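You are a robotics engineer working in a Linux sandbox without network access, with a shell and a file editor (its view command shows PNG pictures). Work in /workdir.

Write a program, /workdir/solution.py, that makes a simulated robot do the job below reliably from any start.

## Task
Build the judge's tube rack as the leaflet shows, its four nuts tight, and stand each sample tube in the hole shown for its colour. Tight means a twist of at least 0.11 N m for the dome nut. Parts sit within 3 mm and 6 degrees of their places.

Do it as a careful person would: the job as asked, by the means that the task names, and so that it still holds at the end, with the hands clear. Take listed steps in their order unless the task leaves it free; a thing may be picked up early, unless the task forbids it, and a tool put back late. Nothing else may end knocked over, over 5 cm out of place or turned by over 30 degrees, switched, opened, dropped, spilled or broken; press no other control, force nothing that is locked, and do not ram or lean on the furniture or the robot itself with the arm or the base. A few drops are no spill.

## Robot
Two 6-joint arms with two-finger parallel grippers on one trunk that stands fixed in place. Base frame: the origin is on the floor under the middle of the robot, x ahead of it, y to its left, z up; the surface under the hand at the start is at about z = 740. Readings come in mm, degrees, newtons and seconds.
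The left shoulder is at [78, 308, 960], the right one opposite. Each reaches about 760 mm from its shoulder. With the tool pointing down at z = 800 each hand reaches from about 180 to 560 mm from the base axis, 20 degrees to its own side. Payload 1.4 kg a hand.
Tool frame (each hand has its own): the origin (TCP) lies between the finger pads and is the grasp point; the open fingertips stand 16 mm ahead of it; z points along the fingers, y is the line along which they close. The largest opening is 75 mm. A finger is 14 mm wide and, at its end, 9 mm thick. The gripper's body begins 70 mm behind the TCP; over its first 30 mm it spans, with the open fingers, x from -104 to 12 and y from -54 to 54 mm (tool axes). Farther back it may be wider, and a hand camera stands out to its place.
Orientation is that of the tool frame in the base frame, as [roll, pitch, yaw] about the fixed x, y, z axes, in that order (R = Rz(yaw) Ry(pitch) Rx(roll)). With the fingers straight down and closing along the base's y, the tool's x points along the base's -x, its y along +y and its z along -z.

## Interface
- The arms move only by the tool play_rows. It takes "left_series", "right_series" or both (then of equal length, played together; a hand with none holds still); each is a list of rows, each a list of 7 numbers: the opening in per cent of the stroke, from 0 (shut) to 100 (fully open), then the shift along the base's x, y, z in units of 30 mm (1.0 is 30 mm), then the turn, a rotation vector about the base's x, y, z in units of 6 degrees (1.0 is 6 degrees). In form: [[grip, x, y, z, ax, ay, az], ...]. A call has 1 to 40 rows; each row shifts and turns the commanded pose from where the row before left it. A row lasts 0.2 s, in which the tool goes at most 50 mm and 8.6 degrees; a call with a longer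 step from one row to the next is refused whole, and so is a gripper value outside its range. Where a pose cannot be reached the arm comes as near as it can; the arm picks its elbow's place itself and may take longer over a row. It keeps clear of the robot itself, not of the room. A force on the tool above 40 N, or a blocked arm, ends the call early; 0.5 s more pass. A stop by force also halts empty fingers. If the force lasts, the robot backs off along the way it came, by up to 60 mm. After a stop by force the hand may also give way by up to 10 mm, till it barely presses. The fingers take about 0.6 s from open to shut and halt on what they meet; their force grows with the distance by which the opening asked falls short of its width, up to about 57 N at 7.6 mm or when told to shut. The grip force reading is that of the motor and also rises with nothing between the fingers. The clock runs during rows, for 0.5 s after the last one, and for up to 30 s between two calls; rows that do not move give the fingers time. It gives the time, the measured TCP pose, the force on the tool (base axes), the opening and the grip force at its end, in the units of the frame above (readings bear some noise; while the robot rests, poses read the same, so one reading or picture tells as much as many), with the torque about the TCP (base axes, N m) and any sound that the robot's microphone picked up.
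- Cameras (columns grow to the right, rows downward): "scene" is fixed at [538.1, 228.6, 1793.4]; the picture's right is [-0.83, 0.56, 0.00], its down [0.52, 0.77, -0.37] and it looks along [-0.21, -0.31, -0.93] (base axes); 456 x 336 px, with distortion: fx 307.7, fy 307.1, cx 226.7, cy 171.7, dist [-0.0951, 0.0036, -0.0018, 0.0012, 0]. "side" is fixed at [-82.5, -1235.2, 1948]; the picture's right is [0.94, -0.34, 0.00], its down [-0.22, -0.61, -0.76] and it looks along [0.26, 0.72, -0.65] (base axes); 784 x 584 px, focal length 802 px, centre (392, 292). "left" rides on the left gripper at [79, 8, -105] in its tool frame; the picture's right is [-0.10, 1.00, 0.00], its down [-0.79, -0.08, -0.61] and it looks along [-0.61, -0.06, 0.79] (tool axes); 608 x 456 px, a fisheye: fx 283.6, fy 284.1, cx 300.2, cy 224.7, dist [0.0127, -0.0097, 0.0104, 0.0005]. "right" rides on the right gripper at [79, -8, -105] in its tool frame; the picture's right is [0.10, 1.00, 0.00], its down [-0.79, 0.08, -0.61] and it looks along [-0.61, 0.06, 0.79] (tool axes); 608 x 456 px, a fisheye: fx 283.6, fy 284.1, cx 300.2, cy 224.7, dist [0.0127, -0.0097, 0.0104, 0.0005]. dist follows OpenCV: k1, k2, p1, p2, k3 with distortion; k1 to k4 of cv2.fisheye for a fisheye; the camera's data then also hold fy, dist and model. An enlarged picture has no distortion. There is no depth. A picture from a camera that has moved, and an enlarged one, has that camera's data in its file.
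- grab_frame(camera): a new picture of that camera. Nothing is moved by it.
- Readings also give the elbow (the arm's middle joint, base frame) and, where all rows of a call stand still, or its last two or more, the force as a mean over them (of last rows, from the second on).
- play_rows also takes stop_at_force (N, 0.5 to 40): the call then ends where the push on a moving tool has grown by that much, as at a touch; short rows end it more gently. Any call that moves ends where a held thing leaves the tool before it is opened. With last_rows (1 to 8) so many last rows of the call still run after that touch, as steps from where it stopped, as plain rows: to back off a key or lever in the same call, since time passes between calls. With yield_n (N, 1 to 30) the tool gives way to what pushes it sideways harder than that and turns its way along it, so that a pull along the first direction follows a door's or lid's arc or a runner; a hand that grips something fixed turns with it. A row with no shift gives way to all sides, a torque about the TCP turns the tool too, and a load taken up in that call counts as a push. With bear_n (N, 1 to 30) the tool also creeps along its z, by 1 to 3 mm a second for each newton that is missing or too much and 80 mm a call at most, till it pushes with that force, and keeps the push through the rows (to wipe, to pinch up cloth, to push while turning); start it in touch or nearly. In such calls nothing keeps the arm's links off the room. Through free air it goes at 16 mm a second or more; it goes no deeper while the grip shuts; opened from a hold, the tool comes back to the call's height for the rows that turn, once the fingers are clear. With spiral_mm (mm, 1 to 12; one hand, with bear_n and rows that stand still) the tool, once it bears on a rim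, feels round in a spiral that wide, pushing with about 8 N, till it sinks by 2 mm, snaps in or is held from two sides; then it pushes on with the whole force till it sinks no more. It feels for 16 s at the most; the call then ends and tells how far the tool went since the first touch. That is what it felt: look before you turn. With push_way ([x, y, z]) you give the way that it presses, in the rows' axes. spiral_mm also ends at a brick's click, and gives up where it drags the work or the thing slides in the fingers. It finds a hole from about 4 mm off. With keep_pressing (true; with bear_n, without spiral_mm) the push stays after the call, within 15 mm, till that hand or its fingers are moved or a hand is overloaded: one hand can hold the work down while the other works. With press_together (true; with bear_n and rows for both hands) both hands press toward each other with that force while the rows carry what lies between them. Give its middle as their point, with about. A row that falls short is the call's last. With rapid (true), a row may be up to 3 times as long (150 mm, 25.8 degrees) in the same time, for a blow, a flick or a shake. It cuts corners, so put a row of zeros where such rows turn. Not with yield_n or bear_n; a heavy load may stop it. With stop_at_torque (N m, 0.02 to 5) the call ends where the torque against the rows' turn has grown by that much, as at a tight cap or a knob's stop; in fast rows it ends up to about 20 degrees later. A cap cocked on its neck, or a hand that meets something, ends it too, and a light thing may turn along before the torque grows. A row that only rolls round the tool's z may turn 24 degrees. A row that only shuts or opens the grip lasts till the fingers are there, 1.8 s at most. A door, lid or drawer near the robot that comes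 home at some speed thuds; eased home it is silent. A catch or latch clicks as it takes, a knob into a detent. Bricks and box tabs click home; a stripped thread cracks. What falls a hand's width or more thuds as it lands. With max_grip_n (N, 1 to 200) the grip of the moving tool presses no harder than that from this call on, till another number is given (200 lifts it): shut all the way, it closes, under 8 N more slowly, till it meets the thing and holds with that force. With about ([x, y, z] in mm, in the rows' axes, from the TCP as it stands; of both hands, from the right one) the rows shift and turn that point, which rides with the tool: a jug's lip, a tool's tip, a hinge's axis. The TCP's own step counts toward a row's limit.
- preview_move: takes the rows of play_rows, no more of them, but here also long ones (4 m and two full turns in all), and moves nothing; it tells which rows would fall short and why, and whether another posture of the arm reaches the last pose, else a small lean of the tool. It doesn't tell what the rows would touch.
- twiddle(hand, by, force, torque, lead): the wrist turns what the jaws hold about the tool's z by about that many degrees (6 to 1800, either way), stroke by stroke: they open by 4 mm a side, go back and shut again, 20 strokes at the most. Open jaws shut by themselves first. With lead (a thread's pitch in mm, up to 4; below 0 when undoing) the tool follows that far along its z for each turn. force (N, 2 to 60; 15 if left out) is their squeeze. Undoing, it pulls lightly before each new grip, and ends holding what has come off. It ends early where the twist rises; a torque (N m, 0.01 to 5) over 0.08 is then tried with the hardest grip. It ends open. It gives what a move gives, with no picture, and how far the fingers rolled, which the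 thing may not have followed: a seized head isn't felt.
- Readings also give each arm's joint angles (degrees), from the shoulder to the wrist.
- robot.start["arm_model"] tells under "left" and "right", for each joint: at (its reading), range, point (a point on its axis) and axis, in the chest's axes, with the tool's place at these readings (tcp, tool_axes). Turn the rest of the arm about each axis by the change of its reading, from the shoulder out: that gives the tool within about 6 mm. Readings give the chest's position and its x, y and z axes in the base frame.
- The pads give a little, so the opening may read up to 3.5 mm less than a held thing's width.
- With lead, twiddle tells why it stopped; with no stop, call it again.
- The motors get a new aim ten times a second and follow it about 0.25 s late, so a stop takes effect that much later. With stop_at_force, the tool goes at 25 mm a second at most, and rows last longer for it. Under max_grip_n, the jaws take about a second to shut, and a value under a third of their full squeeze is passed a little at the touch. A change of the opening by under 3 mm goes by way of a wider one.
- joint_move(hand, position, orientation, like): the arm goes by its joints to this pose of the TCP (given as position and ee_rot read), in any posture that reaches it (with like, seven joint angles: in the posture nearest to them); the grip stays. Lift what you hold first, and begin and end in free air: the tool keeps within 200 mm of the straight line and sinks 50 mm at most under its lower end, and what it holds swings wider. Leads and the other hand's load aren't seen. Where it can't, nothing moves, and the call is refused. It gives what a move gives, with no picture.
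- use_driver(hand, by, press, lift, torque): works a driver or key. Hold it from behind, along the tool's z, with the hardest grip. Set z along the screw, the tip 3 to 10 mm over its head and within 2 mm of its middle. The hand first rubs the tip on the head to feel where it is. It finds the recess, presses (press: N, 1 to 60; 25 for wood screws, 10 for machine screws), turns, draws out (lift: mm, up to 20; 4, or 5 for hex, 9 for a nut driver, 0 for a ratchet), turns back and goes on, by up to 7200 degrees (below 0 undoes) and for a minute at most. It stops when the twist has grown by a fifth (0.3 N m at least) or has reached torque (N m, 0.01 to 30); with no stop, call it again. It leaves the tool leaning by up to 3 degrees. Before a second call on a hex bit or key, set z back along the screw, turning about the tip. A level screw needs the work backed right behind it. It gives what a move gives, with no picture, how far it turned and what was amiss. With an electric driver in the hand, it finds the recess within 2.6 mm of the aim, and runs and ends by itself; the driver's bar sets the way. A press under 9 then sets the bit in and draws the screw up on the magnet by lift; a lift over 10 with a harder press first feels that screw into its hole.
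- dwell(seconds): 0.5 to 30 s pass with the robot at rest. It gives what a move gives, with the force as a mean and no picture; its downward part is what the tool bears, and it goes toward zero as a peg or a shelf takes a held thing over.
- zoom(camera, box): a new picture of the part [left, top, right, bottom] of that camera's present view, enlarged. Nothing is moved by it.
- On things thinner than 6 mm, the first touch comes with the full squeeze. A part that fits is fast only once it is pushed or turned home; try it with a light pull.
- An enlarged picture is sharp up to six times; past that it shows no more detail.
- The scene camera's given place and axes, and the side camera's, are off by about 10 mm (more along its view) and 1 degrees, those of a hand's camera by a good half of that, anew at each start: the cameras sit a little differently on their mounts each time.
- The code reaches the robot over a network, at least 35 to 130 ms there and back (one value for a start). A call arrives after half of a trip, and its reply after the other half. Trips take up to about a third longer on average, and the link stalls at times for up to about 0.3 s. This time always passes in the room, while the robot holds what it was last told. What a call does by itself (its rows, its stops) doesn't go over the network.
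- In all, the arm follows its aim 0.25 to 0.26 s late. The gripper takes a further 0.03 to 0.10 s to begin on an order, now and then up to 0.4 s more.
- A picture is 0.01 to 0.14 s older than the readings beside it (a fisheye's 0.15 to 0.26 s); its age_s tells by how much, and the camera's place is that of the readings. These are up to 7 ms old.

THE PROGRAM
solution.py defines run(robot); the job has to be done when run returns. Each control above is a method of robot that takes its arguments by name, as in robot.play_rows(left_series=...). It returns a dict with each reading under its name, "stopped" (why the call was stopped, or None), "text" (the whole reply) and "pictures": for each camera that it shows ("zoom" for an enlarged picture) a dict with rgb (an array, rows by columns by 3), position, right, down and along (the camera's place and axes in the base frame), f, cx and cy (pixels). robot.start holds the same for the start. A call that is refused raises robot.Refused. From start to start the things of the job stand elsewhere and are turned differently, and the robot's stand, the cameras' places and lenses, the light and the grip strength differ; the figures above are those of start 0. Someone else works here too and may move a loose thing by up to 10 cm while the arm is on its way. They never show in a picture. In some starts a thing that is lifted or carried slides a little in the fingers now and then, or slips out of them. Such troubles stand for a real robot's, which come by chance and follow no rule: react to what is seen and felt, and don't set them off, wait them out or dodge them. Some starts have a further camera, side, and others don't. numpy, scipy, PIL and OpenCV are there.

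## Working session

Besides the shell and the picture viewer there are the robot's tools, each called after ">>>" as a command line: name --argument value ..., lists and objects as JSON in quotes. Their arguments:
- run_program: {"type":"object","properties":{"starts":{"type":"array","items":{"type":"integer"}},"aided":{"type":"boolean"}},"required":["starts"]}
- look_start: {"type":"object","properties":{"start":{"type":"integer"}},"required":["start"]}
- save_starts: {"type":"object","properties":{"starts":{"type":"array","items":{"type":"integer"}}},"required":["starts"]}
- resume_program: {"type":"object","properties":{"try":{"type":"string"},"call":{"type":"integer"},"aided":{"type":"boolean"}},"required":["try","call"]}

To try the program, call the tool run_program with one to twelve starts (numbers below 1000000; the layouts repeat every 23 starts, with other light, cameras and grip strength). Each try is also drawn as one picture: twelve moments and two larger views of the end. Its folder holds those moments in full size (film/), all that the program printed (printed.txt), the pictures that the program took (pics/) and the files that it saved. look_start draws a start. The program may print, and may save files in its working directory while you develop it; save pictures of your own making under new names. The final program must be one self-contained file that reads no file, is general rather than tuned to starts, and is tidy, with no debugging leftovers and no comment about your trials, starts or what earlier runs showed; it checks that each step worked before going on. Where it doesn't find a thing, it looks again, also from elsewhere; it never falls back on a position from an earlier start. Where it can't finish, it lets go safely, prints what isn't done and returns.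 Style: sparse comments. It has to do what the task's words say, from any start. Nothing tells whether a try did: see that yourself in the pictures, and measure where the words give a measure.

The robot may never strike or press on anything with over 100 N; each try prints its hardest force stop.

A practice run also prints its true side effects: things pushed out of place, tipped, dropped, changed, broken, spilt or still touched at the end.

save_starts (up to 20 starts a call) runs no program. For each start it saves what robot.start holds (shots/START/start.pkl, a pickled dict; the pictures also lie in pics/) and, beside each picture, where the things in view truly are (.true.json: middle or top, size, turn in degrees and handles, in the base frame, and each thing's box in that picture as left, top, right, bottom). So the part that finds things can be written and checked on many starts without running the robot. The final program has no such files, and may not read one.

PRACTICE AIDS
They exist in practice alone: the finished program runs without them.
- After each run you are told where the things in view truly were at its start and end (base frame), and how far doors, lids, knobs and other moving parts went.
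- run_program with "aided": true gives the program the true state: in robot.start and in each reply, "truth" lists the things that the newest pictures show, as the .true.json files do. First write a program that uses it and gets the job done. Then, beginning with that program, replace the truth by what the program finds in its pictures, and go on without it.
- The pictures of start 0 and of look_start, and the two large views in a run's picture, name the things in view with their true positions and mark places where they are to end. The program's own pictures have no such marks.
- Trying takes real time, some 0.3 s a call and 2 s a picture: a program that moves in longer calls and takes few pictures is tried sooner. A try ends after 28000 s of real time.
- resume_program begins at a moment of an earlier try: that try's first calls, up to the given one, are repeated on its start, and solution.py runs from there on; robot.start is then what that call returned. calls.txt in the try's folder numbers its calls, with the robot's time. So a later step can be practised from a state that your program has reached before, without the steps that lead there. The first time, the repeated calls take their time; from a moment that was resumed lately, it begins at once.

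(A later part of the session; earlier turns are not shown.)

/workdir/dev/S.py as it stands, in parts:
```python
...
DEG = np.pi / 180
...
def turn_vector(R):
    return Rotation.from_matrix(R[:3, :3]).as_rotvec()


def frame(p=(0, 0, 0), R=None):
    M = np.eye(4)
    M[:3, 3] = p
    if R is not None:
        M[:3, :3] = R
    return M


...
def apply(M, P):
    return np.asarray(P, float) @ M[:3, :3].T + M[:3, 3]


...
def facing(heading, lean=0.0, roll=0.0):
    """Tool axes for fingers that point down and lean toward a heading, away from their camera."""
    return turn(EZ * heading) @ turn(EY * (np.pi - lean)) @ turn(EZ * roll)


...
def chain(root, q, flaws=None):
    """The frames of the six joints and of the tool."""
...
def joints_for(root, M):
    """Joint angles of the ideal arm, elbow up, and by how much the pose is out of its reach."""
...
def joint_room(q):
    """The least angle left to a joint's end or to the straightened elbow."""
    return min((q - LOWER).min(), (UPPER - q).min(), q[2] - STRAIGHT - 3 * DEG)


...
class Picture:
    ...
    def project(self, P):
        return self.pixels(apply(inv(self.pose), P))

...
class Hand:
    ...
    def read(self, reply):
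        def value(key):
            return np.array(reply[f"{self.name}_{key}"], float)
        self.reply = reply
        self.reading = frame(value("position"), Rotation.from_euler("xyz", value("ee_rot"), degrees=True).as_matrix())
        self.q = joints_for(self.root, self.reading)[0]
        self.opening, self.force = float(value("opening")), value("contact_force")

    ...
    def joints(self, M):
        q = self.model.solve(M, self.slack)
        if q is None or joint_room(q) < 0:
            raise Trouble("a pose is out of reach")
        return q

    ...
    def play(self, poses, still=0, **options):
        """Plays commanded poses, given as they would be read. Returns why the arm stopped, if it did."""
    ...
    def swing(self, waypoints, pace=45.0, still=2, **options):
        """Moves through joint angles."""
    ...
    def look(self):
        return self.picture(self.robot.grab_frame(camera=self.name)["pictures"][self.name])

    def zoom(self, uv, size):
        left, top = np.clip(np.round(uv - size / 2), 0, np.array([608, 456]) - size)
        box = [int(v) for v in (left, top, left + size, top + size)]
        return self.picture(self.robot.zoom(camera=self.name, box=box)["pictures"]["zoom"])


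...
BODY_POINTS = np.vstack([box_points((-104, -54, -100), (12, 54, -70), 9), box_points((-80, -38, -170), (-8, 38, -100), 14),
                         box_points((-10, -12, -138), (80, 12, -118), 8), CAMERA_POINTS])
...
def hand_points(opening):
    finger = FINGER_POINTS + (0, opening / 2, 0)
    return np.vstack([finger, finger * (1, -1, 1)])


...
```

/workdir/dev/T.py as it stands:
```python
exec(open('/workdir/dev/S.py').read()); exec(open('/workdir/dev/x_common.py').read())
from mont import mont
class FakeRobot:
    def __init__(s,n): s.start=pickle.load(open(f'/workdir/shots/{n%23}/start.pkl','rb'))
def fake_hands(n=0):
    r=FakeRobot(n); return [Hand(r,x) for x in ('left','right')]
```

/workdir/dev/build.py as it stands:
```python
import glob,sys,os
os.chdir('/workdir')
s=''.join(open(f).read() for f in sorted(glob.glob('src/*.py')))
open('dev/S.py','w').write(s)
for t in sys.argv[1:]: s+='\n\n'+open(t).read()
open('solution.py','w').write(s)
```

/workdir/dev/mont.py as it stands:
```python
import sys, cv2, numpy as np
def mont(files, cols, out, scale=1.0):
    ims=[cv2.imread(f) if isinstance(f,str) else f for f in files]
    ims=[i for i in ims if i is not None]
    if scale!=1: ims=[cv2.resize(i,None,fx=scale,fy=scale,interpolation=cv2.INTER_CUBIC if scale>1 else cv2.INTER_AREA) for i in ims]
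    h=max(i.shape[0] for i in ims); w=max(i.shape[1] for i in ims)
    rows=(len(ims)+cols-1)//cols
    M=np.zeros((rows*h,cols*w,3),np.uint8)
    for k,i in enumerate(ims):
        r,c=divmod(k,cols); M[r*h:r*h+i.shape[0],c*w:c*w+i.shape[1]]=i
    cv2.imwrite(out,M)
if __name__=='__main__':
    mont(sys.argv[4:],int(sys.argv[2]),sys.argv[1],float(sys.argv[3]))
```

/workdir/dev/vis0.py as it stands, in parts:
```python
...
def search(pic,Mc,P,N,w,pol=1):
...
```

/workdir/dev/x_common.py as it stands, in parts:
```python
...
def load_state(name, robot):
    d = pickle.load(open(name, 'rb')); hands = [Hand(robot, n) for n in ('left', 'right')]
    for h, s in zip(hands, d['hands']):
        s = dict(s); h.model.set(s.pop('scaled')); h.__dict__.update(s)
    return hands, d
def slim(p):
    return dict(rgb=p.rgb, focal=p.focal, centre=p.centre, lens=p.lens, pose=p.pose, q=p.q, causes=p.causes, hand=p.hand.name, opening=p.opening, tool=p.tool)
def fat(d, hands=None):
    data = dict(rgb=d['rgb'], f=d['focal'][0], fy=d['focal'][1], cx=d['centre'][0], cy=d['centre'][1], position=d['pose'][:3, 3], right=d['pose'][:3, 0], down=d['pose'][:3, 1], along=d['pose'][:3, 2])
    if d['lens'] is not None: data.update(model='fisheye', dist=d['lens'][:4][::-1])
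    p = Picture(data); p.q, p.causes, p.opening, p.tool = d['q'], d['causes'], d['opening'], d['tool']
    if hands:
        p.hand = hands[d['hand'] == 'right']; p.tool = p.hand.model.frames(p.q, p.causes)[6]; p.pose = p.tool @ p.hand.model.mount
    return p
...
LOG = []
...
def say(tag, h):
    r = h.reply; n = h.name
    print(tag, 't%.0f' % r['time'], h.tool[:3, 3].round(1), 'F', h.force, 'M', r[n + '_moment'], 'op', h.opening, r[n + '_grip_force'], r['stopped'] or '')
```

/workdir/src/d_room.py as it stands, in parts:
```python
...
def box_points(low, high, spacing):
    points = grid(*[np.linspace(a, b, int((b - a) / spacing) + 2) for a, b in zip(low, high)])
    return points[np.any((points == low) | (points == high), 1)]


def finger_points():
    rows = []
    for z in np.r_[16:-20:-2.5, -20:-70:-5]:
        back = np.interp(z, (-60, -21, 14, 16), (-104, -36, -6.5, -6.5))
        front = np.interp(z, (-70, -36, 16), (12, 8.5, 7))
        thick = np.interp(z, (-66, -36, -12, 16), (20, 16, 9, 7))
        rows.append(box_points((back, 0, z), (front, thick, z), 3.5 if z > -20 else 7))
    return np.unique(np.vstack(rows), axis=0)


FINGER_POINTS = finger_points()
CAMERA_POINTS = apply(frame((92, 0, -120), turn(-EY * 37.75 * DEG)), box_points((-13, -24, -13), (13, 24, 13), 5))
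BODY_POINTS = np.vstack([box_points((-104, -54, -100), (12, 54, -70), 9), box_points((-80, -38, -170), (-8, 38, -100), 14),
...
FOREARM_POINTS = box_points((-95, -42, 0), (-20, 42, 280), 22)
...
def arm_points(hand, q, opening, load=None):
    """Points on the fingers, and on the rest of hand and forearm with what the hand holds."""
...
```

```bash
cd /workdir/dev && python3 - <<'E'
from T import *
for n in (1,2,9,13,15):
    st=pickle.load(open(f'../runs/009_start{n}/state.pkl','rb'))
    D=pickle.load(open(f'../runs/009_start{n}/log.pkl','rb'))
    print(n,[round(float(norm((d['aim']-d['reading'])[:3,3])),1) for d in D['log']],[(s['aim']-s['reading'])[:3,3] for s in st['hands']])
    if n==1:
        print(st['hands'][0]['reply']['text'][300:]); print(st['hands'][0]['reply'].keys()); print([d['q']/DEG for d in D['log'][14:16]], st['hands'][0]['q']/DEG)
E
```

```text
1 [0.9, 1.1, 1.5, 0.7, 1.5, 0.8, 1.6, 0.4, 1.1, 1.2, 0.4, 0.8, 1.1, 0.1, 1.2, 10.4, 1.0, 1.1, 0.8, 0.5, 1.4, 1.2, 1.7, 0.2, 1.5, 0.5, 1.8, 1.3, 4.6, 3.9, 3.1, 4.9] [array([-6.68, -7.87, -0.91]), array([-1.28, -4.73,  1.69])]
t_elbow: [134.5, 349.7, 1215.6]
right_position: [269.3, -469.3, 990.1]
right_ee_rot: [180.0, -0.1, 150.0]
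right_contact_force: [0.3, 0.3, 0.3]
right_mean force: [-0.16, -0.03, 0.23]
right_moment: [0.01, 0.03, -0.03]
right_opening: 74.9
right_grip_force: 0.3
right_joint angles: [-37.7, 9.0, 0.0, 92.6, 78.5, 90.0, -7.7]
right_elbow: [111.1, -338.3, 1219.8]
left joints allow a turn about the tool's z of: [90.0, -150.0]
chest position: [-0.1, 0.0, 960.1]
chest axes: [[1.0, 0.0, 0.0], [0.0, 1.0, 0.0], [0.0, 0.0, 1.0]]
dict_keys(['stopped', 'text', 'time', 'left_position', 'left_ee_rot', 'left_contact_force', 'left_mean force', 'left_moment', 'left_opening', 'left_grip_force', 'left_joint angles', 'left_elbow', 'right_position', 'right_ee_rot', 'right_contact_force', 'right_mean force', 'right_moment', 'right_opening', 'right_grip_force', 'right_joint angles', 'right_elbow', "left joints allow a turn about the tool's z of", 'chest position', 'chest axes', 'truth', 'pictures'])
[array([-35.12,   8.66, 108.19,  61.14, -14.58,  95.61]), array([-20.32, -42.23, 141.39,  42.4 ,  -4.18,   0.54])] [34.18 15.39 85.93 84.14 -2.72 23.57]
2 [0.4, 1.4, 1.5, 2.1, 1.8, 1.0, 0.4, 2.2, 0.5, 0.4, 0.7, 1.3, 0.7, 1.3, 1.6, 2.3, 0.5, 1.2, 2.6, 0.6, 2.3, 0.8, 1.3, 1.1, 1.4, 1.5, 1.7, 2.6, 1.2, 2.3, 1.7, 1.1] [array([-0.09, -1.34, -0.  ]), array([-0.73,  0.77, -0.41])]
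9 [1.4, 0.9, 2.1, 1.4, 1.5, 1.5, 2.6, 2.2, 0.3, 0.7, 0.8, 1.3, 1.1, 1.7, 1.8, 1.1, 0.6, 2.2, 1.4, 1.3, 1.8, 1.1, 1.1, 1.4, 0.8, 1.4, 1.8, 1.8, 2.0, 1.5, 0.8, 0.5] [array([ 0.57,  0.33, -0.11]), array([ 0.22, -0.13,  0.19])]
13 [1.6, 1.2, 4.8, 1.7, 1.9, 2.0, 2.3, 1.7, 1.1, 3.4, 1.5, 3.1, 2.1, 0.6, 1.9, 1.8, 0.6, 0.8, 1.0, 1.0, 1.6, 1.0, 1.5, 5.8, 32.6, 142.4, 143.6, 142.0, 142.6, 141.3, 139.4, 274.8] [array([-0.39, -2.11, -0.19]), array([ 111.91, -207.26,  -42.  ])]
15 [1.0, 1.3, 0.6, 0.8, 1.0, 1.4, 1.2, 0.6, 0.6, 0.7, 1.4, 1.2, 0.6, 0.6, 1.3, 0.7, 0.7, 1.3, 0.3, 0.9, 0.9, 1.3, 1.2, 0.9, 1.3, 1.3, 2.1, 2.4, 1.4, 1.1, 2.1, 2.0] [array([ 0.17,  0.08, -0.49]), array([0.18, 0.63, 0.71])]
```

```bash
cd /workdir/dev && python3 - <<'E'
from T import *
hands=fake_hands()
for n,idx in ((13,(21,22,23,24,25,26,30,31)),(1,(14,15,27,28))):
    D=pickle.load(open(f'../runs/009_start{n}/log.pkl','rb'))
    for i in idx:
        d=D['log'][i]; h=hands[d['hand']=='right']; qa=joints_for(h.root,d['aim'])[0]
        print(n,i,'aim',qa/DEG,d['aim'][:3,3],'read',d['q']/DEG,d['reading'][:3,3])
st=pickle.load(open('../runs/009_start13/state.pkl','rb')); print(st['hands'][1]['reply']['text'][500:])
s0=pickle.load(open('../shots/0/start.pkl','rb')); print([j['range'] for j in s0['arm_model']['left']['joints']] if 'joints' in s0['arm_model']['left'] else s0['arm_model']['left'])
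E
```

```text
13 21 aim [  1.26  -1.64 123.97  16.23  -4.43  21.83] [ 438.08 -262.5   937.74] read [  1.24  -1.38 123.66  16.36  -4.42  21.53] [ 439.  -262.9  937.7]
13 22 aim [ 44.58   0.84 120.91  16.67  29.22  -4.02] [386.24 -96.24 954.14] read [ 44.73   0.93 120.98  16.53  29.13  -4.03] [385.7 -95.1 953.3]
13 23 aim [ 55.07 -40.75 142.13  44.63  45.13  17.61] [ 250.36 -216.89  980.55] read [ 55.06 -39.23 141.51  43.72  44.7   17.1 ] [ 253.1 -211.8  980.6]
13 24 aim [ 26.69 -42.51 147.95  30.58   1.5   -9.57] [ 270.03 -207.47  944.36] read [ 51.38 -39.44 142.11  42.13  39.09  13.89] [ 254.4 -211.5  972.7]
13 25 aim [-19.75 -53.36 151.36  32.93 -11.4  -16.12] [ 266.89 -352.08  954.03] read [ 51.41 -39.37 142.07  42.19  39.16  14.02] [ 254.4 -211.5  972.7]
13 26 aim [ 28.4  -20.41 126.47  64.95  -7.65 -72.15] [ 249.39 -219.63  953.81] read [ 57.29  -3.96 109.88  62.82  -3.39 -66.08] [238.8 -77.7 972.7]
13 30 aim [ 67.18  -0.05 115.38  55.81  50.55  98.36] [271.55 -56.96 963.65] read [76.27 34.18 66.23 80.06 51.94 88.57] [259.9  80.7 982. ]
13 31 aim [29.71 50.9  41.01 71.62 16.18 77.95] [525.04 -40.41 940.06] read [71.17 44.63 45.85 87.22 47.28 85.31] [294.7 101.9 986.8]
1 14 aim [-35.28   8.85 108.09  61.02 -14.82  95.63] [369.02 185.33 940.08] read [-35.12   8.66 108.19  61.14 -14.58  95.61] [368.2 186.2 940.2]
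1 15 aim [-17.64 -50.98 147.22  38.9   -2.16 -17.24] [253.27 231.44 959.02] read [-20.32 -42.23 141.39  42.4   -4.18   0.54] [260.  239.3 960.5]
1 27 aim [ 34.86 -39.11 137.61  40.15 -24.13 -54.35] [ 240.16 -131.4   990.59] read [ 34.41 -39.05 137.66  40.07 -24.47 -54.81] [ 241.3 -132.   990.5]
1 28 aim [ 49.08 -51.63 147.13  38.09  31.97  -2.07] [ 250.36 -216.89  980.55] read [ 47.61 -50.94 146.63  38.08  27.76  -6.  ] [ 250.1 -212.7  978.7]
: [43.7, -43.4, 0.0, 119.4, 87.5, 113.4, 38.7]
right_elbow: [-55.5, -410.3, 1151.6]
right hand out of reach, approached as far as the arm can: row 12 (row 12: joint 4 at its end (1 is at the shoulder); short by 17.0 mm and 1.0 degrees)
right joints allow a turn about the tool's z of: [60.0, -10.0]
chest position: [0.1, -0.0, 960.0]
chest axes: [[1.0, 0.0, 0.0], [0.0, 1.0, 0.0], [0.0, 0.0, 1.0]]
{'at': [-22.47, 5.51, 0.0, 100.23, 73.96, 90.43, -22.23], 'range': [[-148.0, 173.0], [-88.0, 118.0], [0.0, 0.0], [2.0, 175.0], [-88.0, 88.0], [2.0, 178.0], [-118.0, 118.0]], 'point': [[60.0, 300.0, -40.9], [78.5, 307.6, 0.0], [78.5, 307.6, 0.0], [101.9, 317.3, 262.8], [334.9, 413.6, 254.1], [371.7, 428.9, 180.3], [335.3, 414.1, 144.8]], 'axis': [[0.0, 0.0, -1.0], [-0.3821, 0.9241, 0.0], [0.0, 0.0, 0.0], [-0.3821, 0.9241, 0.0], [-0.3821, 0.9241, 0.0], [0.9241, 0.3821, 0.0054], [-0.0022, -0.009, 1.0]], 'slides': [False, False, False, False, False, False, False], 'tcp': [291.6, 415.1, 13.7], 'tool_axes': [[-1.0, -0.0042, -0.0022], [-0.0042, 1.0, 0.009], [0.0022, 0.009, -1.0]]}
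```

```bash
cd /workdir/dev && ls ../runs/005_start1/pics ../runs/004_start1/pics | head -70 | tr '\n' ' '; python3 - <<'E'
from T import *
import glob
fs=sorted(glob.glob('../runs/004_start1/pics/*zoom.png')+glob.glob('../runs/002_start1/pics/*zoom.png'))
print(len(fs)); mont(fs[:12],4,'m.png',0.6)
E
```

```text
../runs/004_start1/pics: 000_left.json 000_left.png 000_right.json 000_right.png 000_scene.json 000_scene.png 000_side.json 000_side.png 001_zoom.json 001_zoom.png 002_zoom.json 002_zoom.png 003_zoom.json 003_zoom.png 004_zoom.json 004_zoom.png 005_zoom.json 005_zoom.png 006_zoom.json 006_zoom.png 007_zoom.json 007_zoom.png 008_zoom.json 008_zoom.png 009_zoom.json 009_zoom.png 010_zoom.json 010_zoom.png 011_left.json 011_left.png  ../runs/005_start1/pics: 000_left.json 000_left.png 000_right.json 000_right.png 000_scene.json 000_scene.png 000_side.json 000_side.png 062_left.json 062_left.png 063_zoom.json 063_zoom.png 065_left.json 065_left.png 066_zoom.json 066_zoom.png 068_left.json 068_left.png 069_zoom.json 069_zoom.png 10
```

View /workdir/dev/m.png

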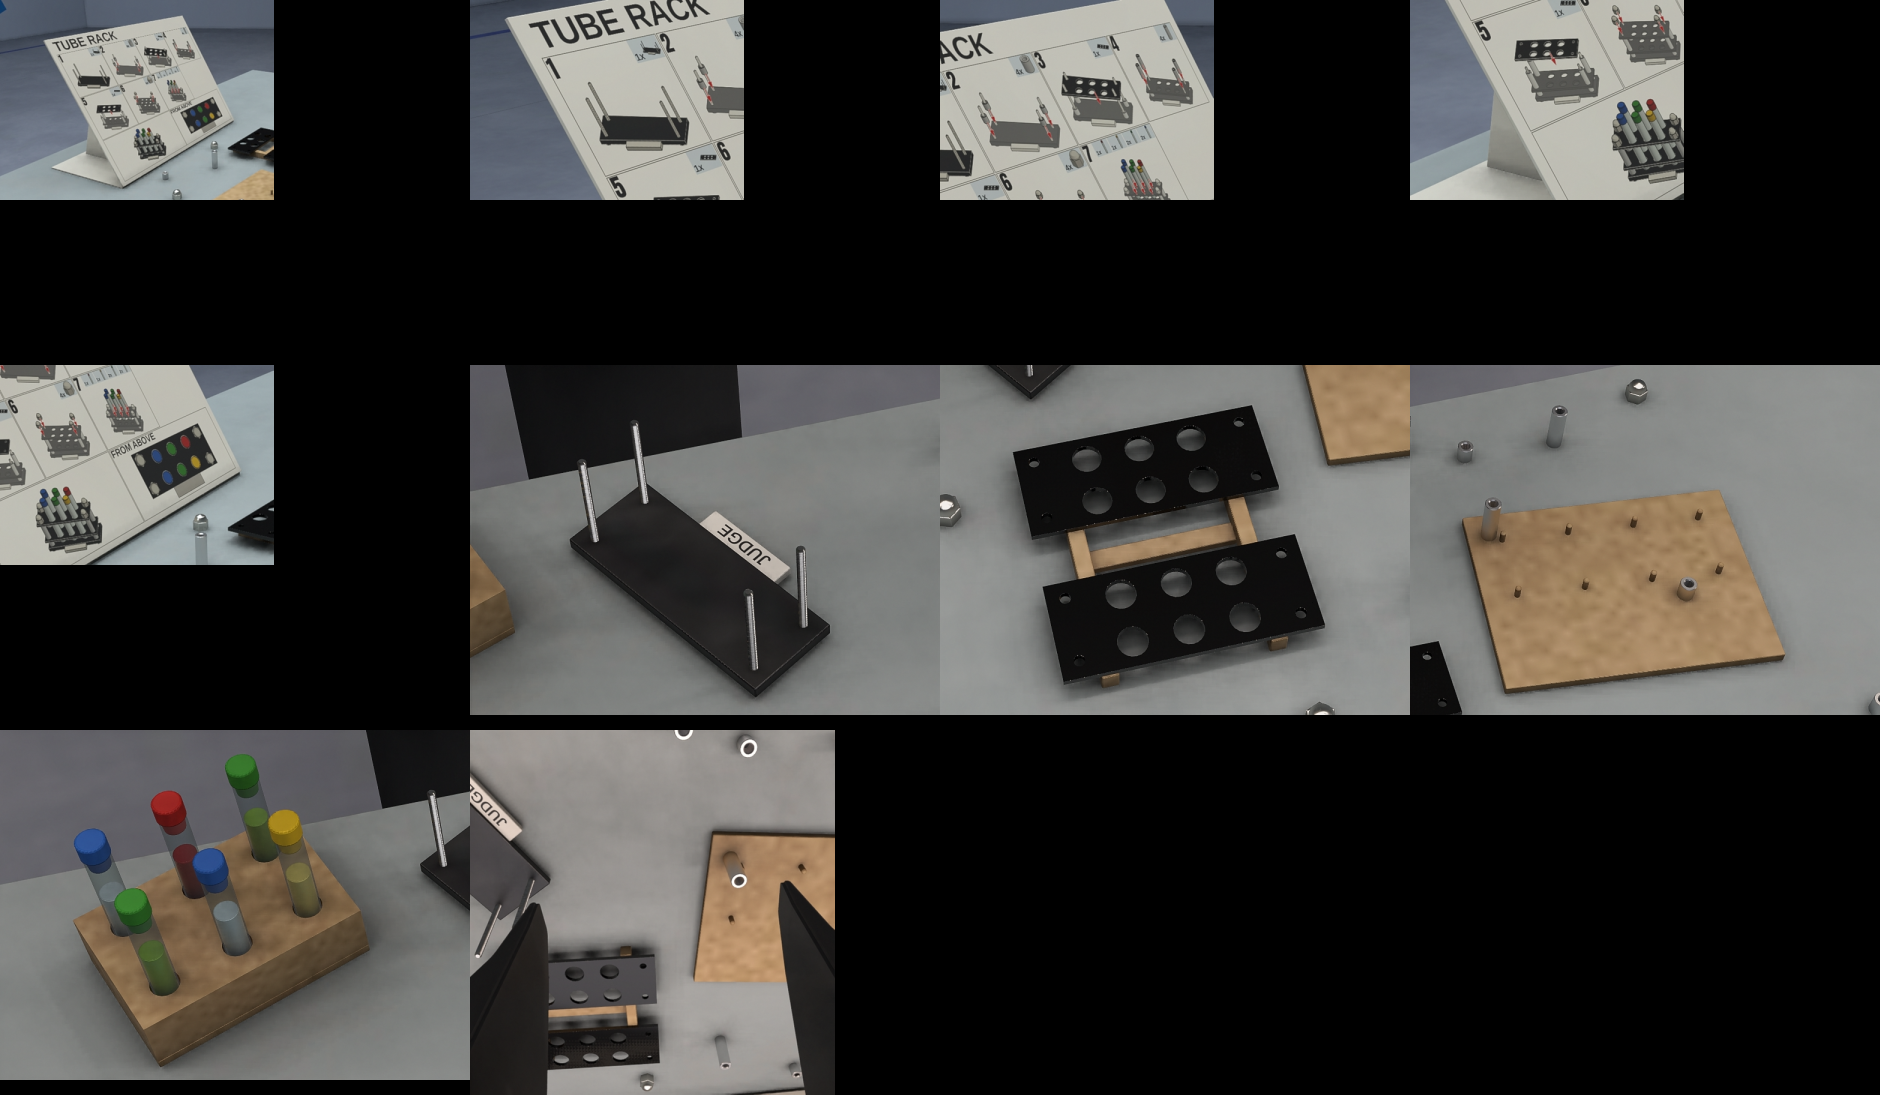

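```bash
cd /workdir/dev && cat > x_b.py <<'E'
def run(robot):
    hands, st = load_state('/workdir/dev/state1.pkl', robot); L, R = hands
    for h in hands: h.read(robot.start); h.aim = h.reading
    rng = np.random.default_rng(1); out = []
    while len(out) < 260:
        M = frame((rng.uniform(200, 420), rng.uniform(-100, 550), rng.uniform(750, 1000)))
        M[:3, :3] = facing(np.arctan2(M[1, 3] - 300, M[0, 3] - 60) + rng.uniform(-1.7, 1.7), rng.uniform(-30, 56) * DEG, rng.uniform(-.2, .2))
        q, short = joints_for(L.root, M)
        if short > -5 or joint_room(q) < 3 * DEG or (q[2] < 100 * DEG and M[0, 3] > 290): continue
        row = [100, *((M[:3, 3] - L.aim[:3, 3]) / 30), *(turn_vector(M[:3, :3] @ L.aim[:3, :3].T) / DEG / 6)]
        r = robot.preview_move(left_series=[[float(v) for v in row]]); out.append((q, M, r['text']))
    pickle.dump(out, open('prev.pkl', 'wb')); print({k: v for k, v in r.items() if k != 'truth'})
    R.swing([R.joints(frame((420, -200, 960), facing(20 * DEG, 20 * DEG))), R.joints(frame((400, -90, 945), facing(75 * DEG, 65 * DEG)))]); say('R', R)
    L.grip = 22
    for hd in (-90, -15, -130):
        L.swing([L.joints(frame((400, 110, 870), facing(hd * DEG)))]); say('L', L); L.play([], 2); R.play([], 1)
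        f = R.look(); p = R.zoom(f.project(apply(L.tool, (-10, 0, -60))), 260)
        LOG.append(slim(p) | dict(tag=str(hd), other=L.tool, op=L.opening))
    pickle.dump(LOG, open('log.pkl', 'wb'))
E
python3 build.py dev/x_common.py dev/x_b.py
```

```text
(no output)
```

>>> resume_program --try "009_start1" --call 70

```text
start 1: the program ran to its end; ended at 142 s after 276 calls; force stops 0; side effects: none; picture: runs/011_start1/film.png
truly, at the start (base frame, mm): rack base middle [352.0, 1.0, 779.0], turned -148.0 degrees; short spacer middle [483.0, 324.0, 755.0], turned 112.0 degrees; long spacer middle [293.0, 168.0, 759.0], turned -58.0 degrees; short spacer middle [601.0, 416.0, 747.0], turned -83.0 degrees; long spacer middle [317.0, 287.0, 759.0], turned -167.0 degrees; short spacer middle [313.0, 214.0, 747.0], turned -167.0 degrees; long spacer middle [396.0, 205.0, 767.0], turned 69.0 degrees; short spacer middle [675.0, 289.0, 747.0], turned -85.0 degrees; long spacer middle [618.0, 201.0, 759.0], turned -26.0 degrees; holed acrylic plate middle [508.0, 63.0, 756.0], turned -92.0 degrees; holed acrylic plate middle [598.0, 60.0, 756.0], turned -92.0 degrees; blue-capped sample tube middle [363.0, -178.0, 802.0], turned -68.0 degrees; blue-capped sample tube middle [333.0, -238.0, 802.0], turned -68.0 degrees; green-capped sample tube middle [300.0, -155.0, 802.0], turned -68.0 degrees; green-capped sample tube middle [379.0, -220.0, 802.0], turned -68.0 degrees; yellow-capped sample tube middle [346.0, -136.0, 802.0], turned -68.0 degrees
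truly, at the end (base frame, mm): rack base middle [352.0, 1.0, 779.0], turned -148.0 degrees; short spacer middle [483.0, 324.0, 755.0], turned 112.0 degrees; long spacer middle [293.0, 168.0, 759.0], turned -58.0 degrees; short spacer middle [601.0, 416.0, 747.0], turned -83.0 degrees; long spacer middle [317.0, 287.0, 759.0], turned -167.0 degrees; short spacer middle [313.0, 214.0, 747.0], turned -167.0 degrees; long spacer middle [396.0, 205.0, 767.0], turned 69.0 degrees; short spacer middle [675.0, 289.0, 747.0], turned -85.0 degrees; long spacer middle [618.0, 201.0, 759.0], turned -26.0 degrees; holed acrylic plate middle [508.0, 63.0, 756.0], turned -92.0 degrees; holed acrylic plate middle [598.0, 60.0, 756.0], turned -92.0 degrees; blue-capped sample tube middle [363.0, -178.0, 802.0], turned -68.0 degrees; blue-capped sample tube middle [333.0, -238.0, 802.0], turned -68.0 degrees; green-capped sample tube middle [300.0, -155.0, 802.0], turned -68.0 degrees; green-capped sample tube middle [379.0, -220.0, 802.0], turned -68.0 degrees; yellow-capped sample tube middle [346.0, -136.0, 802.0], turned -68.0 degrees
{'stopped': None, 'text': 'every row is in reach', 'every row is in reach': '', 'pictures': {}}
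R t125 [400.  -91.7 944.7] F [ 2.6  1.  -0.3] M [-0.04, 0.05, -0.01] op 74.9 0.1 
L t129 [401.1 110.7 870.5] F [-3.7  2.3 -0.7] M [0.04, 0.0, 0.03] op 21.7 0.0 
L t134 [399.5 107.  870.5] F [ 1.  -0.5  0. ] M [0.0, 0.01, -0.05] op 21.7 0.1 
L t140 [401.4 111.2 869.9] F [ 1.5  0.8 -1.1] M [0.02, 0.04, 0.03] op 21.7 0.0
```

```bash
cd /workdir/dev && python3 - <<'E'
from T import *
import re,collections
L=pickle.load(open('../runs/011_start1/log.pkl','rb')); ims=[]
for d in L:
    p=fat(d); im=cv2.convertScaleAbs(p.rgb[:,:,::-1],alpha=2.0)
    P=np.vstack([hand_points(d['op']),BODY_POINTS]); uv=p.project(apply(d['other'],P))
    m=np.zeros(im.shape[:2],np.uint8)
    for u in uv: cv2.circle(m,np.int32(u),1,255,-1)
    im2=im.copy(); im2[m>0]=(0,0,255); ims+=[cv2.addWeighted(im,.6,im2,.4,0)]
mont(ims,3,'m.png',1)
out=pickle.load(open('../runs/011_start1/prev.pkl','rb'))
c=collections.Counter(re.sub(r'[-\d.]+','#',t)[:170] for q,M,t in out)
for k,v in c.most_common(12): print(v,k)
E
```

```text
233 every row is in reach
16 left hand would fall short: row # (row #: the arm would meet the robot's body; short by # mm and # degrees; no clear posture reaches the last pose from here; it does with
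7 left hand would fall short: row # (row #: the arm would meet the robot's body; short by # mm and # degrees; no clear posture reaches the last pose from here)
3 left hand would fall short: row # (row #: the arm would meet the robot's body; short by # mm and # degrees; another posture of the arm reaches the last pose)
1 left hand would fall short: row # (row #: joint # at its end (# is at the shoulder); short by # mm and # degrees; another posture of the arm reaches the last pose)
```

View /workdir/dev/m.png

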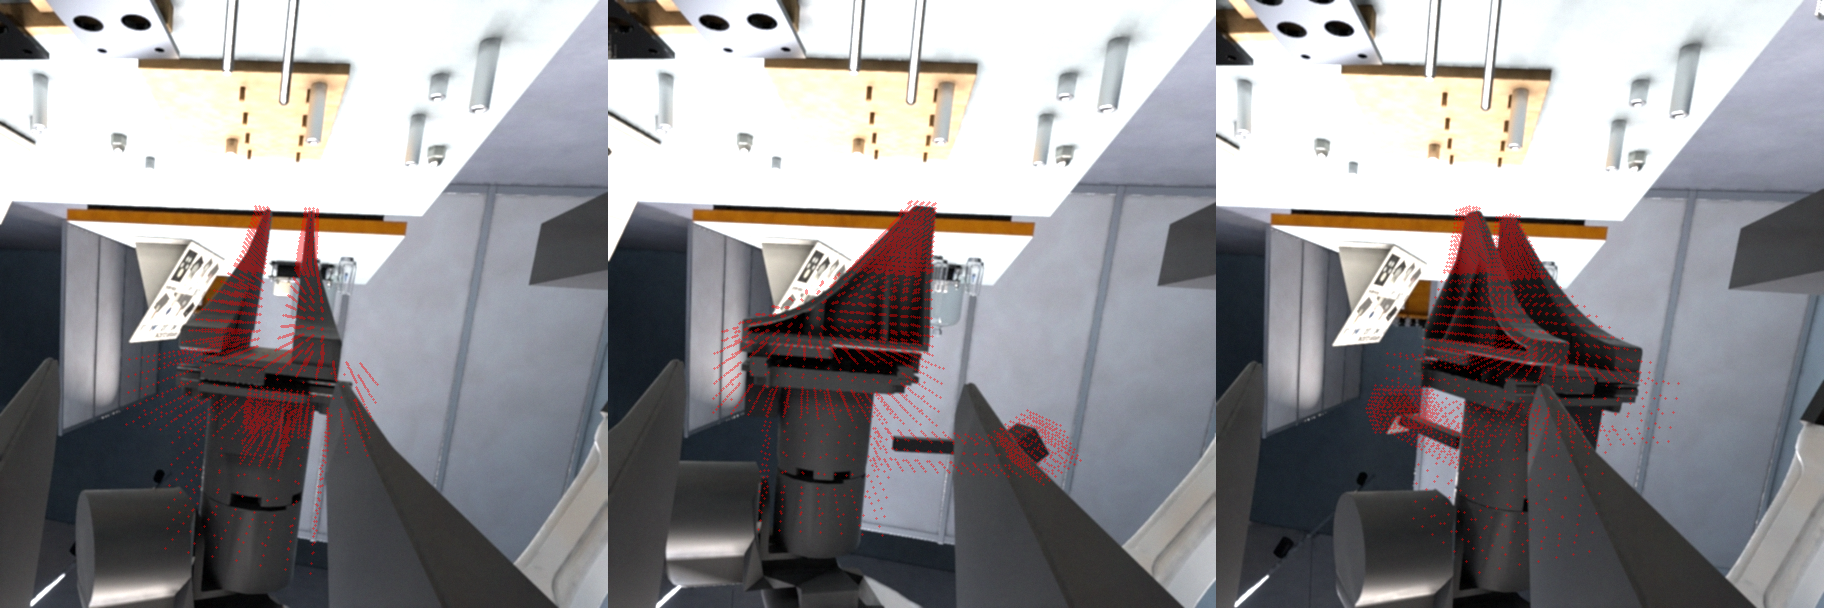

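```bash
cd /workdir/dev && python3 - <<'E'
s=open('../src/d_room.py').read()
s=s.replace("back = np.interp(z, (-60, -21, 14, 16), (-104, -36, -6.5, -6.5))","back = np.interp(z, (-58, 14), (-104, -6.5))")
s=s.replace("thick = np.interp(z, (-66, -36, -12, 16), (20, 16, 9, 7))","thick = np.interp(z, (-62, 16), (29, 6))")
s=s.replace("box_points((-13, -24, -13), (13, 24, 13), 5)","box_points((-12, -20, -12), (12, 20, 12), 5)")
open('../src/d_room.py','w').write(s)
E
python3 build.py; python3 - <<'E'
from T import *
import re
out=pickle.load(open('../runs/011_start1/prev.pkl','rb')); h=fake_hands()[0]; rows=[]
for q,M,t in out:
    P=np.vstack(arm_points(h,q,75)); P=P[:-len(FOREARM_POINTS)]
    lo,hi=np.array([-95,-440,835]),np.array([160,440,893]); d1=norm(np.maximum(np.maximum(lo-P,P-hi),0),axis=1).min()
    F=chain(h.root,q); a,b=F[1][:3,3],F[2][:3,3]; tt=np.clip((P-a)@(b-a)/264**2,0,1); d2=norm(P-a-tt[:,None]*(b-a),axis=1).min()
    m=re.search(r'short by ([\d.]+) mm and ([\d.]+)',t)
    rows.append((min(d1,d2-45),d1,d2,q/DEG,M[:3,3],m.groups() if m else None))
rows.sort(key=lambda r:r[0])
for r in rows:
    if r[5] or r[0]<22: print('%.0f %.0f'%r[1:3],r[3].round(),r[4].round(),r[5])
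E
```

```text
0 28 [ 39. -48. 168.  40.  51.  55.] [215. 290. 863.] ('29.0', '8.0')
51 32 [ -4. -25. 147.  39.   3.  17.] [248. 290. 882.] None
7 44 [-29. -21. 155.  24.  -4.  -7.] [229. 214. 840.] ('90.0', '12.0')
0 73 [ -9. -21. 148.  56.  25. 106.] [209. 244. 865.] ('12.0', '5.0')
0 73 [ -5. -30. 158.  35. -21. -52.] [223. 312. 845.] None
0 190 [-64.  29. 107.  47.  -2.  33.] [224.  32. 821.] ('23.0', '5.0')
0 185 [-63.  25. 117.  29.  -1.   2.] [210.  14. 798.] ('73.0', '11.0')
0 135 [-40.  27. 126.  35.   2. -20.] [226. 134. 773.] None
0 104 [-40.   1. 155.   5.  -3. -18.] [223. 156. 784.] ('145.0', '15.0')
0 177 [-64.  28. 105.  46.  -0.   2.] [204.   7. 828.] ('58.0', '9.0')
0 104 [  7. -16. 157.   8. -13. -30.] [291. 346. 832.] None
0 203 [-78.  50.  90.  48. -21.  76.] [239. -54. 769.] ('183.0', '53.0')
0 77 [ 36. -13. 164. -20.   0.  -6.] [296. 466. 846.] ('6.0', '2.0')
0 186 [ -55.   21.  128.   42.  -38. -109.] [268. 126. 798.] ('44.0', '6.0')
0 208 [-72.  33.  86.  65.  -4.  47.] [209. -30. 880.] None
0 90 [ 34. -16. 160.  20.  11.  43.] [209. 399. 810.] None
0 89 [ 36.  -3. 156.  34.  11. -63.] [202. 315. 808.] ('52.0', '18.0')
0 62 [ -5. -22. 168.  -2.  -8. -17.] [271. 294. 813.] ('13.0', '2.0')
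0 179 [-70.   7. 131.  -8. -28. -18.] [261. -66. 906.] None
0 83 [-16. -15. 152.  15.   1.   9.] [290. 238. 844.] None
0 202 [ -72.   38.  102.   43.  -38. -102.] [245. -40. 785.] ('84.0', '7.0')
0 82 [-12.   2. 144.  45.  -7.  33.] [203. 315. 830.] ('9.0', '2.0')
0 199 [-66.  26. 108.  39.   4.  25.] [206.  -9. 824.] ('73.0', '15.0')
0 120 [-39. -13. 153.  20. -32. -68.] [271. 200. 838.] None
0 189 [-74.  52.  71.  76. -16.  46.] [233. -33. 839.] ('70.0', '17.0')
0 204 [-70.  35.  94.  51.   4.  77.] [223. -61. 828.] ('47.0', '13.0')
0 171 [-73.   3. 133.   5. -16.  -8.] [204. -35. 881.] None
0 158 [-78.  73.  44.  83. -15.  37.] [212. -80. 777.] ('142.0', '30.0')
0 88 [-55.  23. 163. -56.  11.   1.] [212.  28. 766.] ('137.0', '24.0')
0 144 [-49.  13. 131.  44.  -5.  43.] [229. 173. 825.] None
0 114 [ 36.   8. 149.   8.   1.  -9.] [252. 427. 777.] None
0 115 [ 63.  -1. 133.  56.  13. -60.] [209. 430. 882.] None
0 107 [-44.  -7. 156.   6. -36. -56.] [279. 183. 823.] ('24.0', '3.0')
0 70 [-10.  -2. 167.  -0.  -0.  10.] [218. 281. 762.] ('36.0', '4.0')
0 110 [ 77. -11. 153.  33.  51.  73.] [201. 449. 853.] None
0 76 [-10. -12. 164.  -7.  27.  26.] [277. 203. 816.] None
0 203 [-66.  45.  97.  48. -17.  66.] [280.  18. 776.] ('25.0', '7.0')
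0 74 [ 20. -39. 164.  11. -21. -16.] [252. 422. 879.] None
0 97 [ 14. -15. 155.  31. -16. -57.] [226. 351. 823.] ('6.0', '2.0')
0 114 [-33.  12. 153. -11.   7.  10.] [272. 151. 760.] None
0 204 [-67.  32.  90.  51.   9.  61.] [233. -69. 859.] None
29 45 [-21. -23. 141.  48.   3.  20.] [229. 241. 897.] None
21 46 [-35. -21. 144.  36.   5.  13.] [230. 176. 884.] None
1 212 [-81.  43.  72.  72. -24.  71.] [226. -85. 900.] None
1 144 [ 30.  -2. 144.  35. -14. -84.] [247. 406. 819.] None
1 65 [-23. -14. 153.  23.  -9. -21.] [246. 231. 830.] ('72.0', '7.0')
2 133 [-62.  28.  94.  70.  -3.   7.] [210.  51. 889.] None
3 145 [ 48.  -7. 143.   7.  30.  29.] [311. 484. 879.] None
3 196 [-52.  22. 119.  43. -27. -99.] [283.  79. 810.] None
18 50 [  2. -42. 147.  54. -19. -39.] [209. 334. 914.] ('27.0', '7.0')
5 135 [ 22.  24. 134.  20.   0.   8.] [280. 395. 757.] None
6 121 [-10.  13. 142.  30.   3. -39.] [234. 232. 786.] None
6 92 [-46.   7. 128.  45.  -0.   2.] [218. 141. 851.] None
6 157 [-53.  21. 140. -17. -10. -12.] [290.  27. 773.] ('76.0', '10.0')
7 199 [-52.  26. 113.  35. -30. -80.] [313.  49. 809.] None
7 114 [ -3.   1. 145.  42. -16.  67.] [224. 378. 835.] None
8 203 [-59.  35.  96.  49.   5.  86.] [287. -24. 819.] None
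8 191 [-53.   7. 124.  43.  11.  66.] [242.  76. 864.] None
9 184 [-58.  15. 126.   9.  18.  33.] [236. -34. 838.] None
35 56 [ 39. -28. 140.  74.  44.  90.] [209. 314. 934.] None
11 203 [-51.  38. 105.  32.  54.  73.] [214. -66. 803.] None
11 119 [-42. -13. 145.  39. -26. -74.] [234. 187. 855.] None
12 150 [-35.  -0. 139.  39.  -5. -76.] [229. 151. 835.] None
12 160 [-33.  10. 136.  32.  -3. -49.] [241. 155. 808.] None
13 142 [-51. -10. 140.  15.  17.  25.] [228.  45. 891.] None
14 111 [ 42.   9. 133.  38.  -0. -28.] [239. 435. 825.] None
14 134 [ 54.  -1. 148.  13.  43.  51.] [279. 452. 836.] None
15 120 [-60.  36.  77.  84.   3.  -1.] [207.  21. 919.] None
15 145 [-62.  65.  62.  78.  -1.   9.] [230.  -5. 774.] None
17 64 [ 21.  11. 167. -27.  45.  56.] [300. 291. 775.] None
20 124 [  9.  -4. 153.  24. -30. -84.] [255. 374. 806.] None
20 212 [-73.  45.  66.  76. -23.  63.] [280. -62. 910.] None
20 146 [-42.   8. 134.  43.  -8.  49.] [250. 205. 837.] None
21 134 [ 49.  20. 147. -12.  25.  34.] [287. 486. 754.] None
119 191 [ 66.  12.  97.  78.  25. -66.] [272. 514. 992.] ('30.0', '98.0')
```

```bash
cd /workdir/dev && python3 - <<'E'
from T import *
import re
out=pickle.load(open('../runs/011_start1/prev.pkl','rb')); h=fake_hands()[0]; D=[]
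for q,M,t in out:
    P=np.vstack(arm_points(h,q,75)); P=P[:-len(FOREARM_POINTS)]
    if 'joint' not in t: D.append((P[abs(P[:,1])<440],'short' in t))
for zt in (870,885,895,905):
  for zl in (740,800,835):
    xs=np.array([P[(P[:,2]<zt)&(P[:,2]>zl),0].min(initial=999) for P,b in D]); bad=np.array([b for P,b in D])
    print(zt,zl,'bad',np.sort(xs[bad])[-8:].round(),'ok',np.sort(xs[~bad])[:10].round())
E
```

```text
870 740 bad [151. 157. 157. 158. 161. 188. 222. 999.] ok [ 37. 122. 136. 151. 152. 159. 162. 163. 165. 165.]
870 800 bad [151. 157. 157. 158. 161. 188. 222. 999.] ok [ 37. 122. 136. 151. 152. 159. 162. 163. 165. 165.]
870 835 bad [157. 157. 158. 161. 166. 188. 222. 999.] ok [ 37. 122. 136. 153. 155. 159. 162. 163. 165. 165.]
885 740 bad [150. 151. 153. 157. 159. 180. 215. 999.] ok [ 37.  67. 120. 122. 125. 136. 140. 148. 149. 151.]
885 800 bad [150. 151. 153. 157. 159. 180. 215. 999.] ok [ 37.  67. 120. 122. 125. 136. 140. 148. 149. 151.]
885 835 bad [153. 153. 157. 159. 166. 180. 215. 999.] ok [ 37.  67. 120. 122. 125. 136. 140. 148. 149. 153.]
895 740 bad [149. 150. 151. 153. 157. 157. 172. 999.] ok [ 37.  63. 107. 120. 122. 125. 136. 137. 138. 141.]
895 800 bad [149. 150. 151. 153. 157. 157. 172. 999.] ok [ 37.  63. 107. 120. 122. 125. 136. 137. 138. 141.]
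895 835 bad [151. 153. 153. 157. 157. 166. 172. 999.] ok [ 37.  63. 107. 120. 122. 125. 136. 137. 138. 141.]
905 740 bad [146. 149. 150. 151. 153. 157. 157. 175.] ok [ 37.  63.  96. 104. 112. 113. 119. 122. 125. 126.]
905 800 bad [146. 149. 150. 151. 153. 157. 157. 175.] ok [ 37.  63.  96. 104. 112. 113. 119. 122. 125. 126.]
905 835 bad [146. 151. 153. 153. 157. 157. 166. 175.] ok [ 37.  63.  96. 104. 112. 113. 119. 122. 125. 126.]
```

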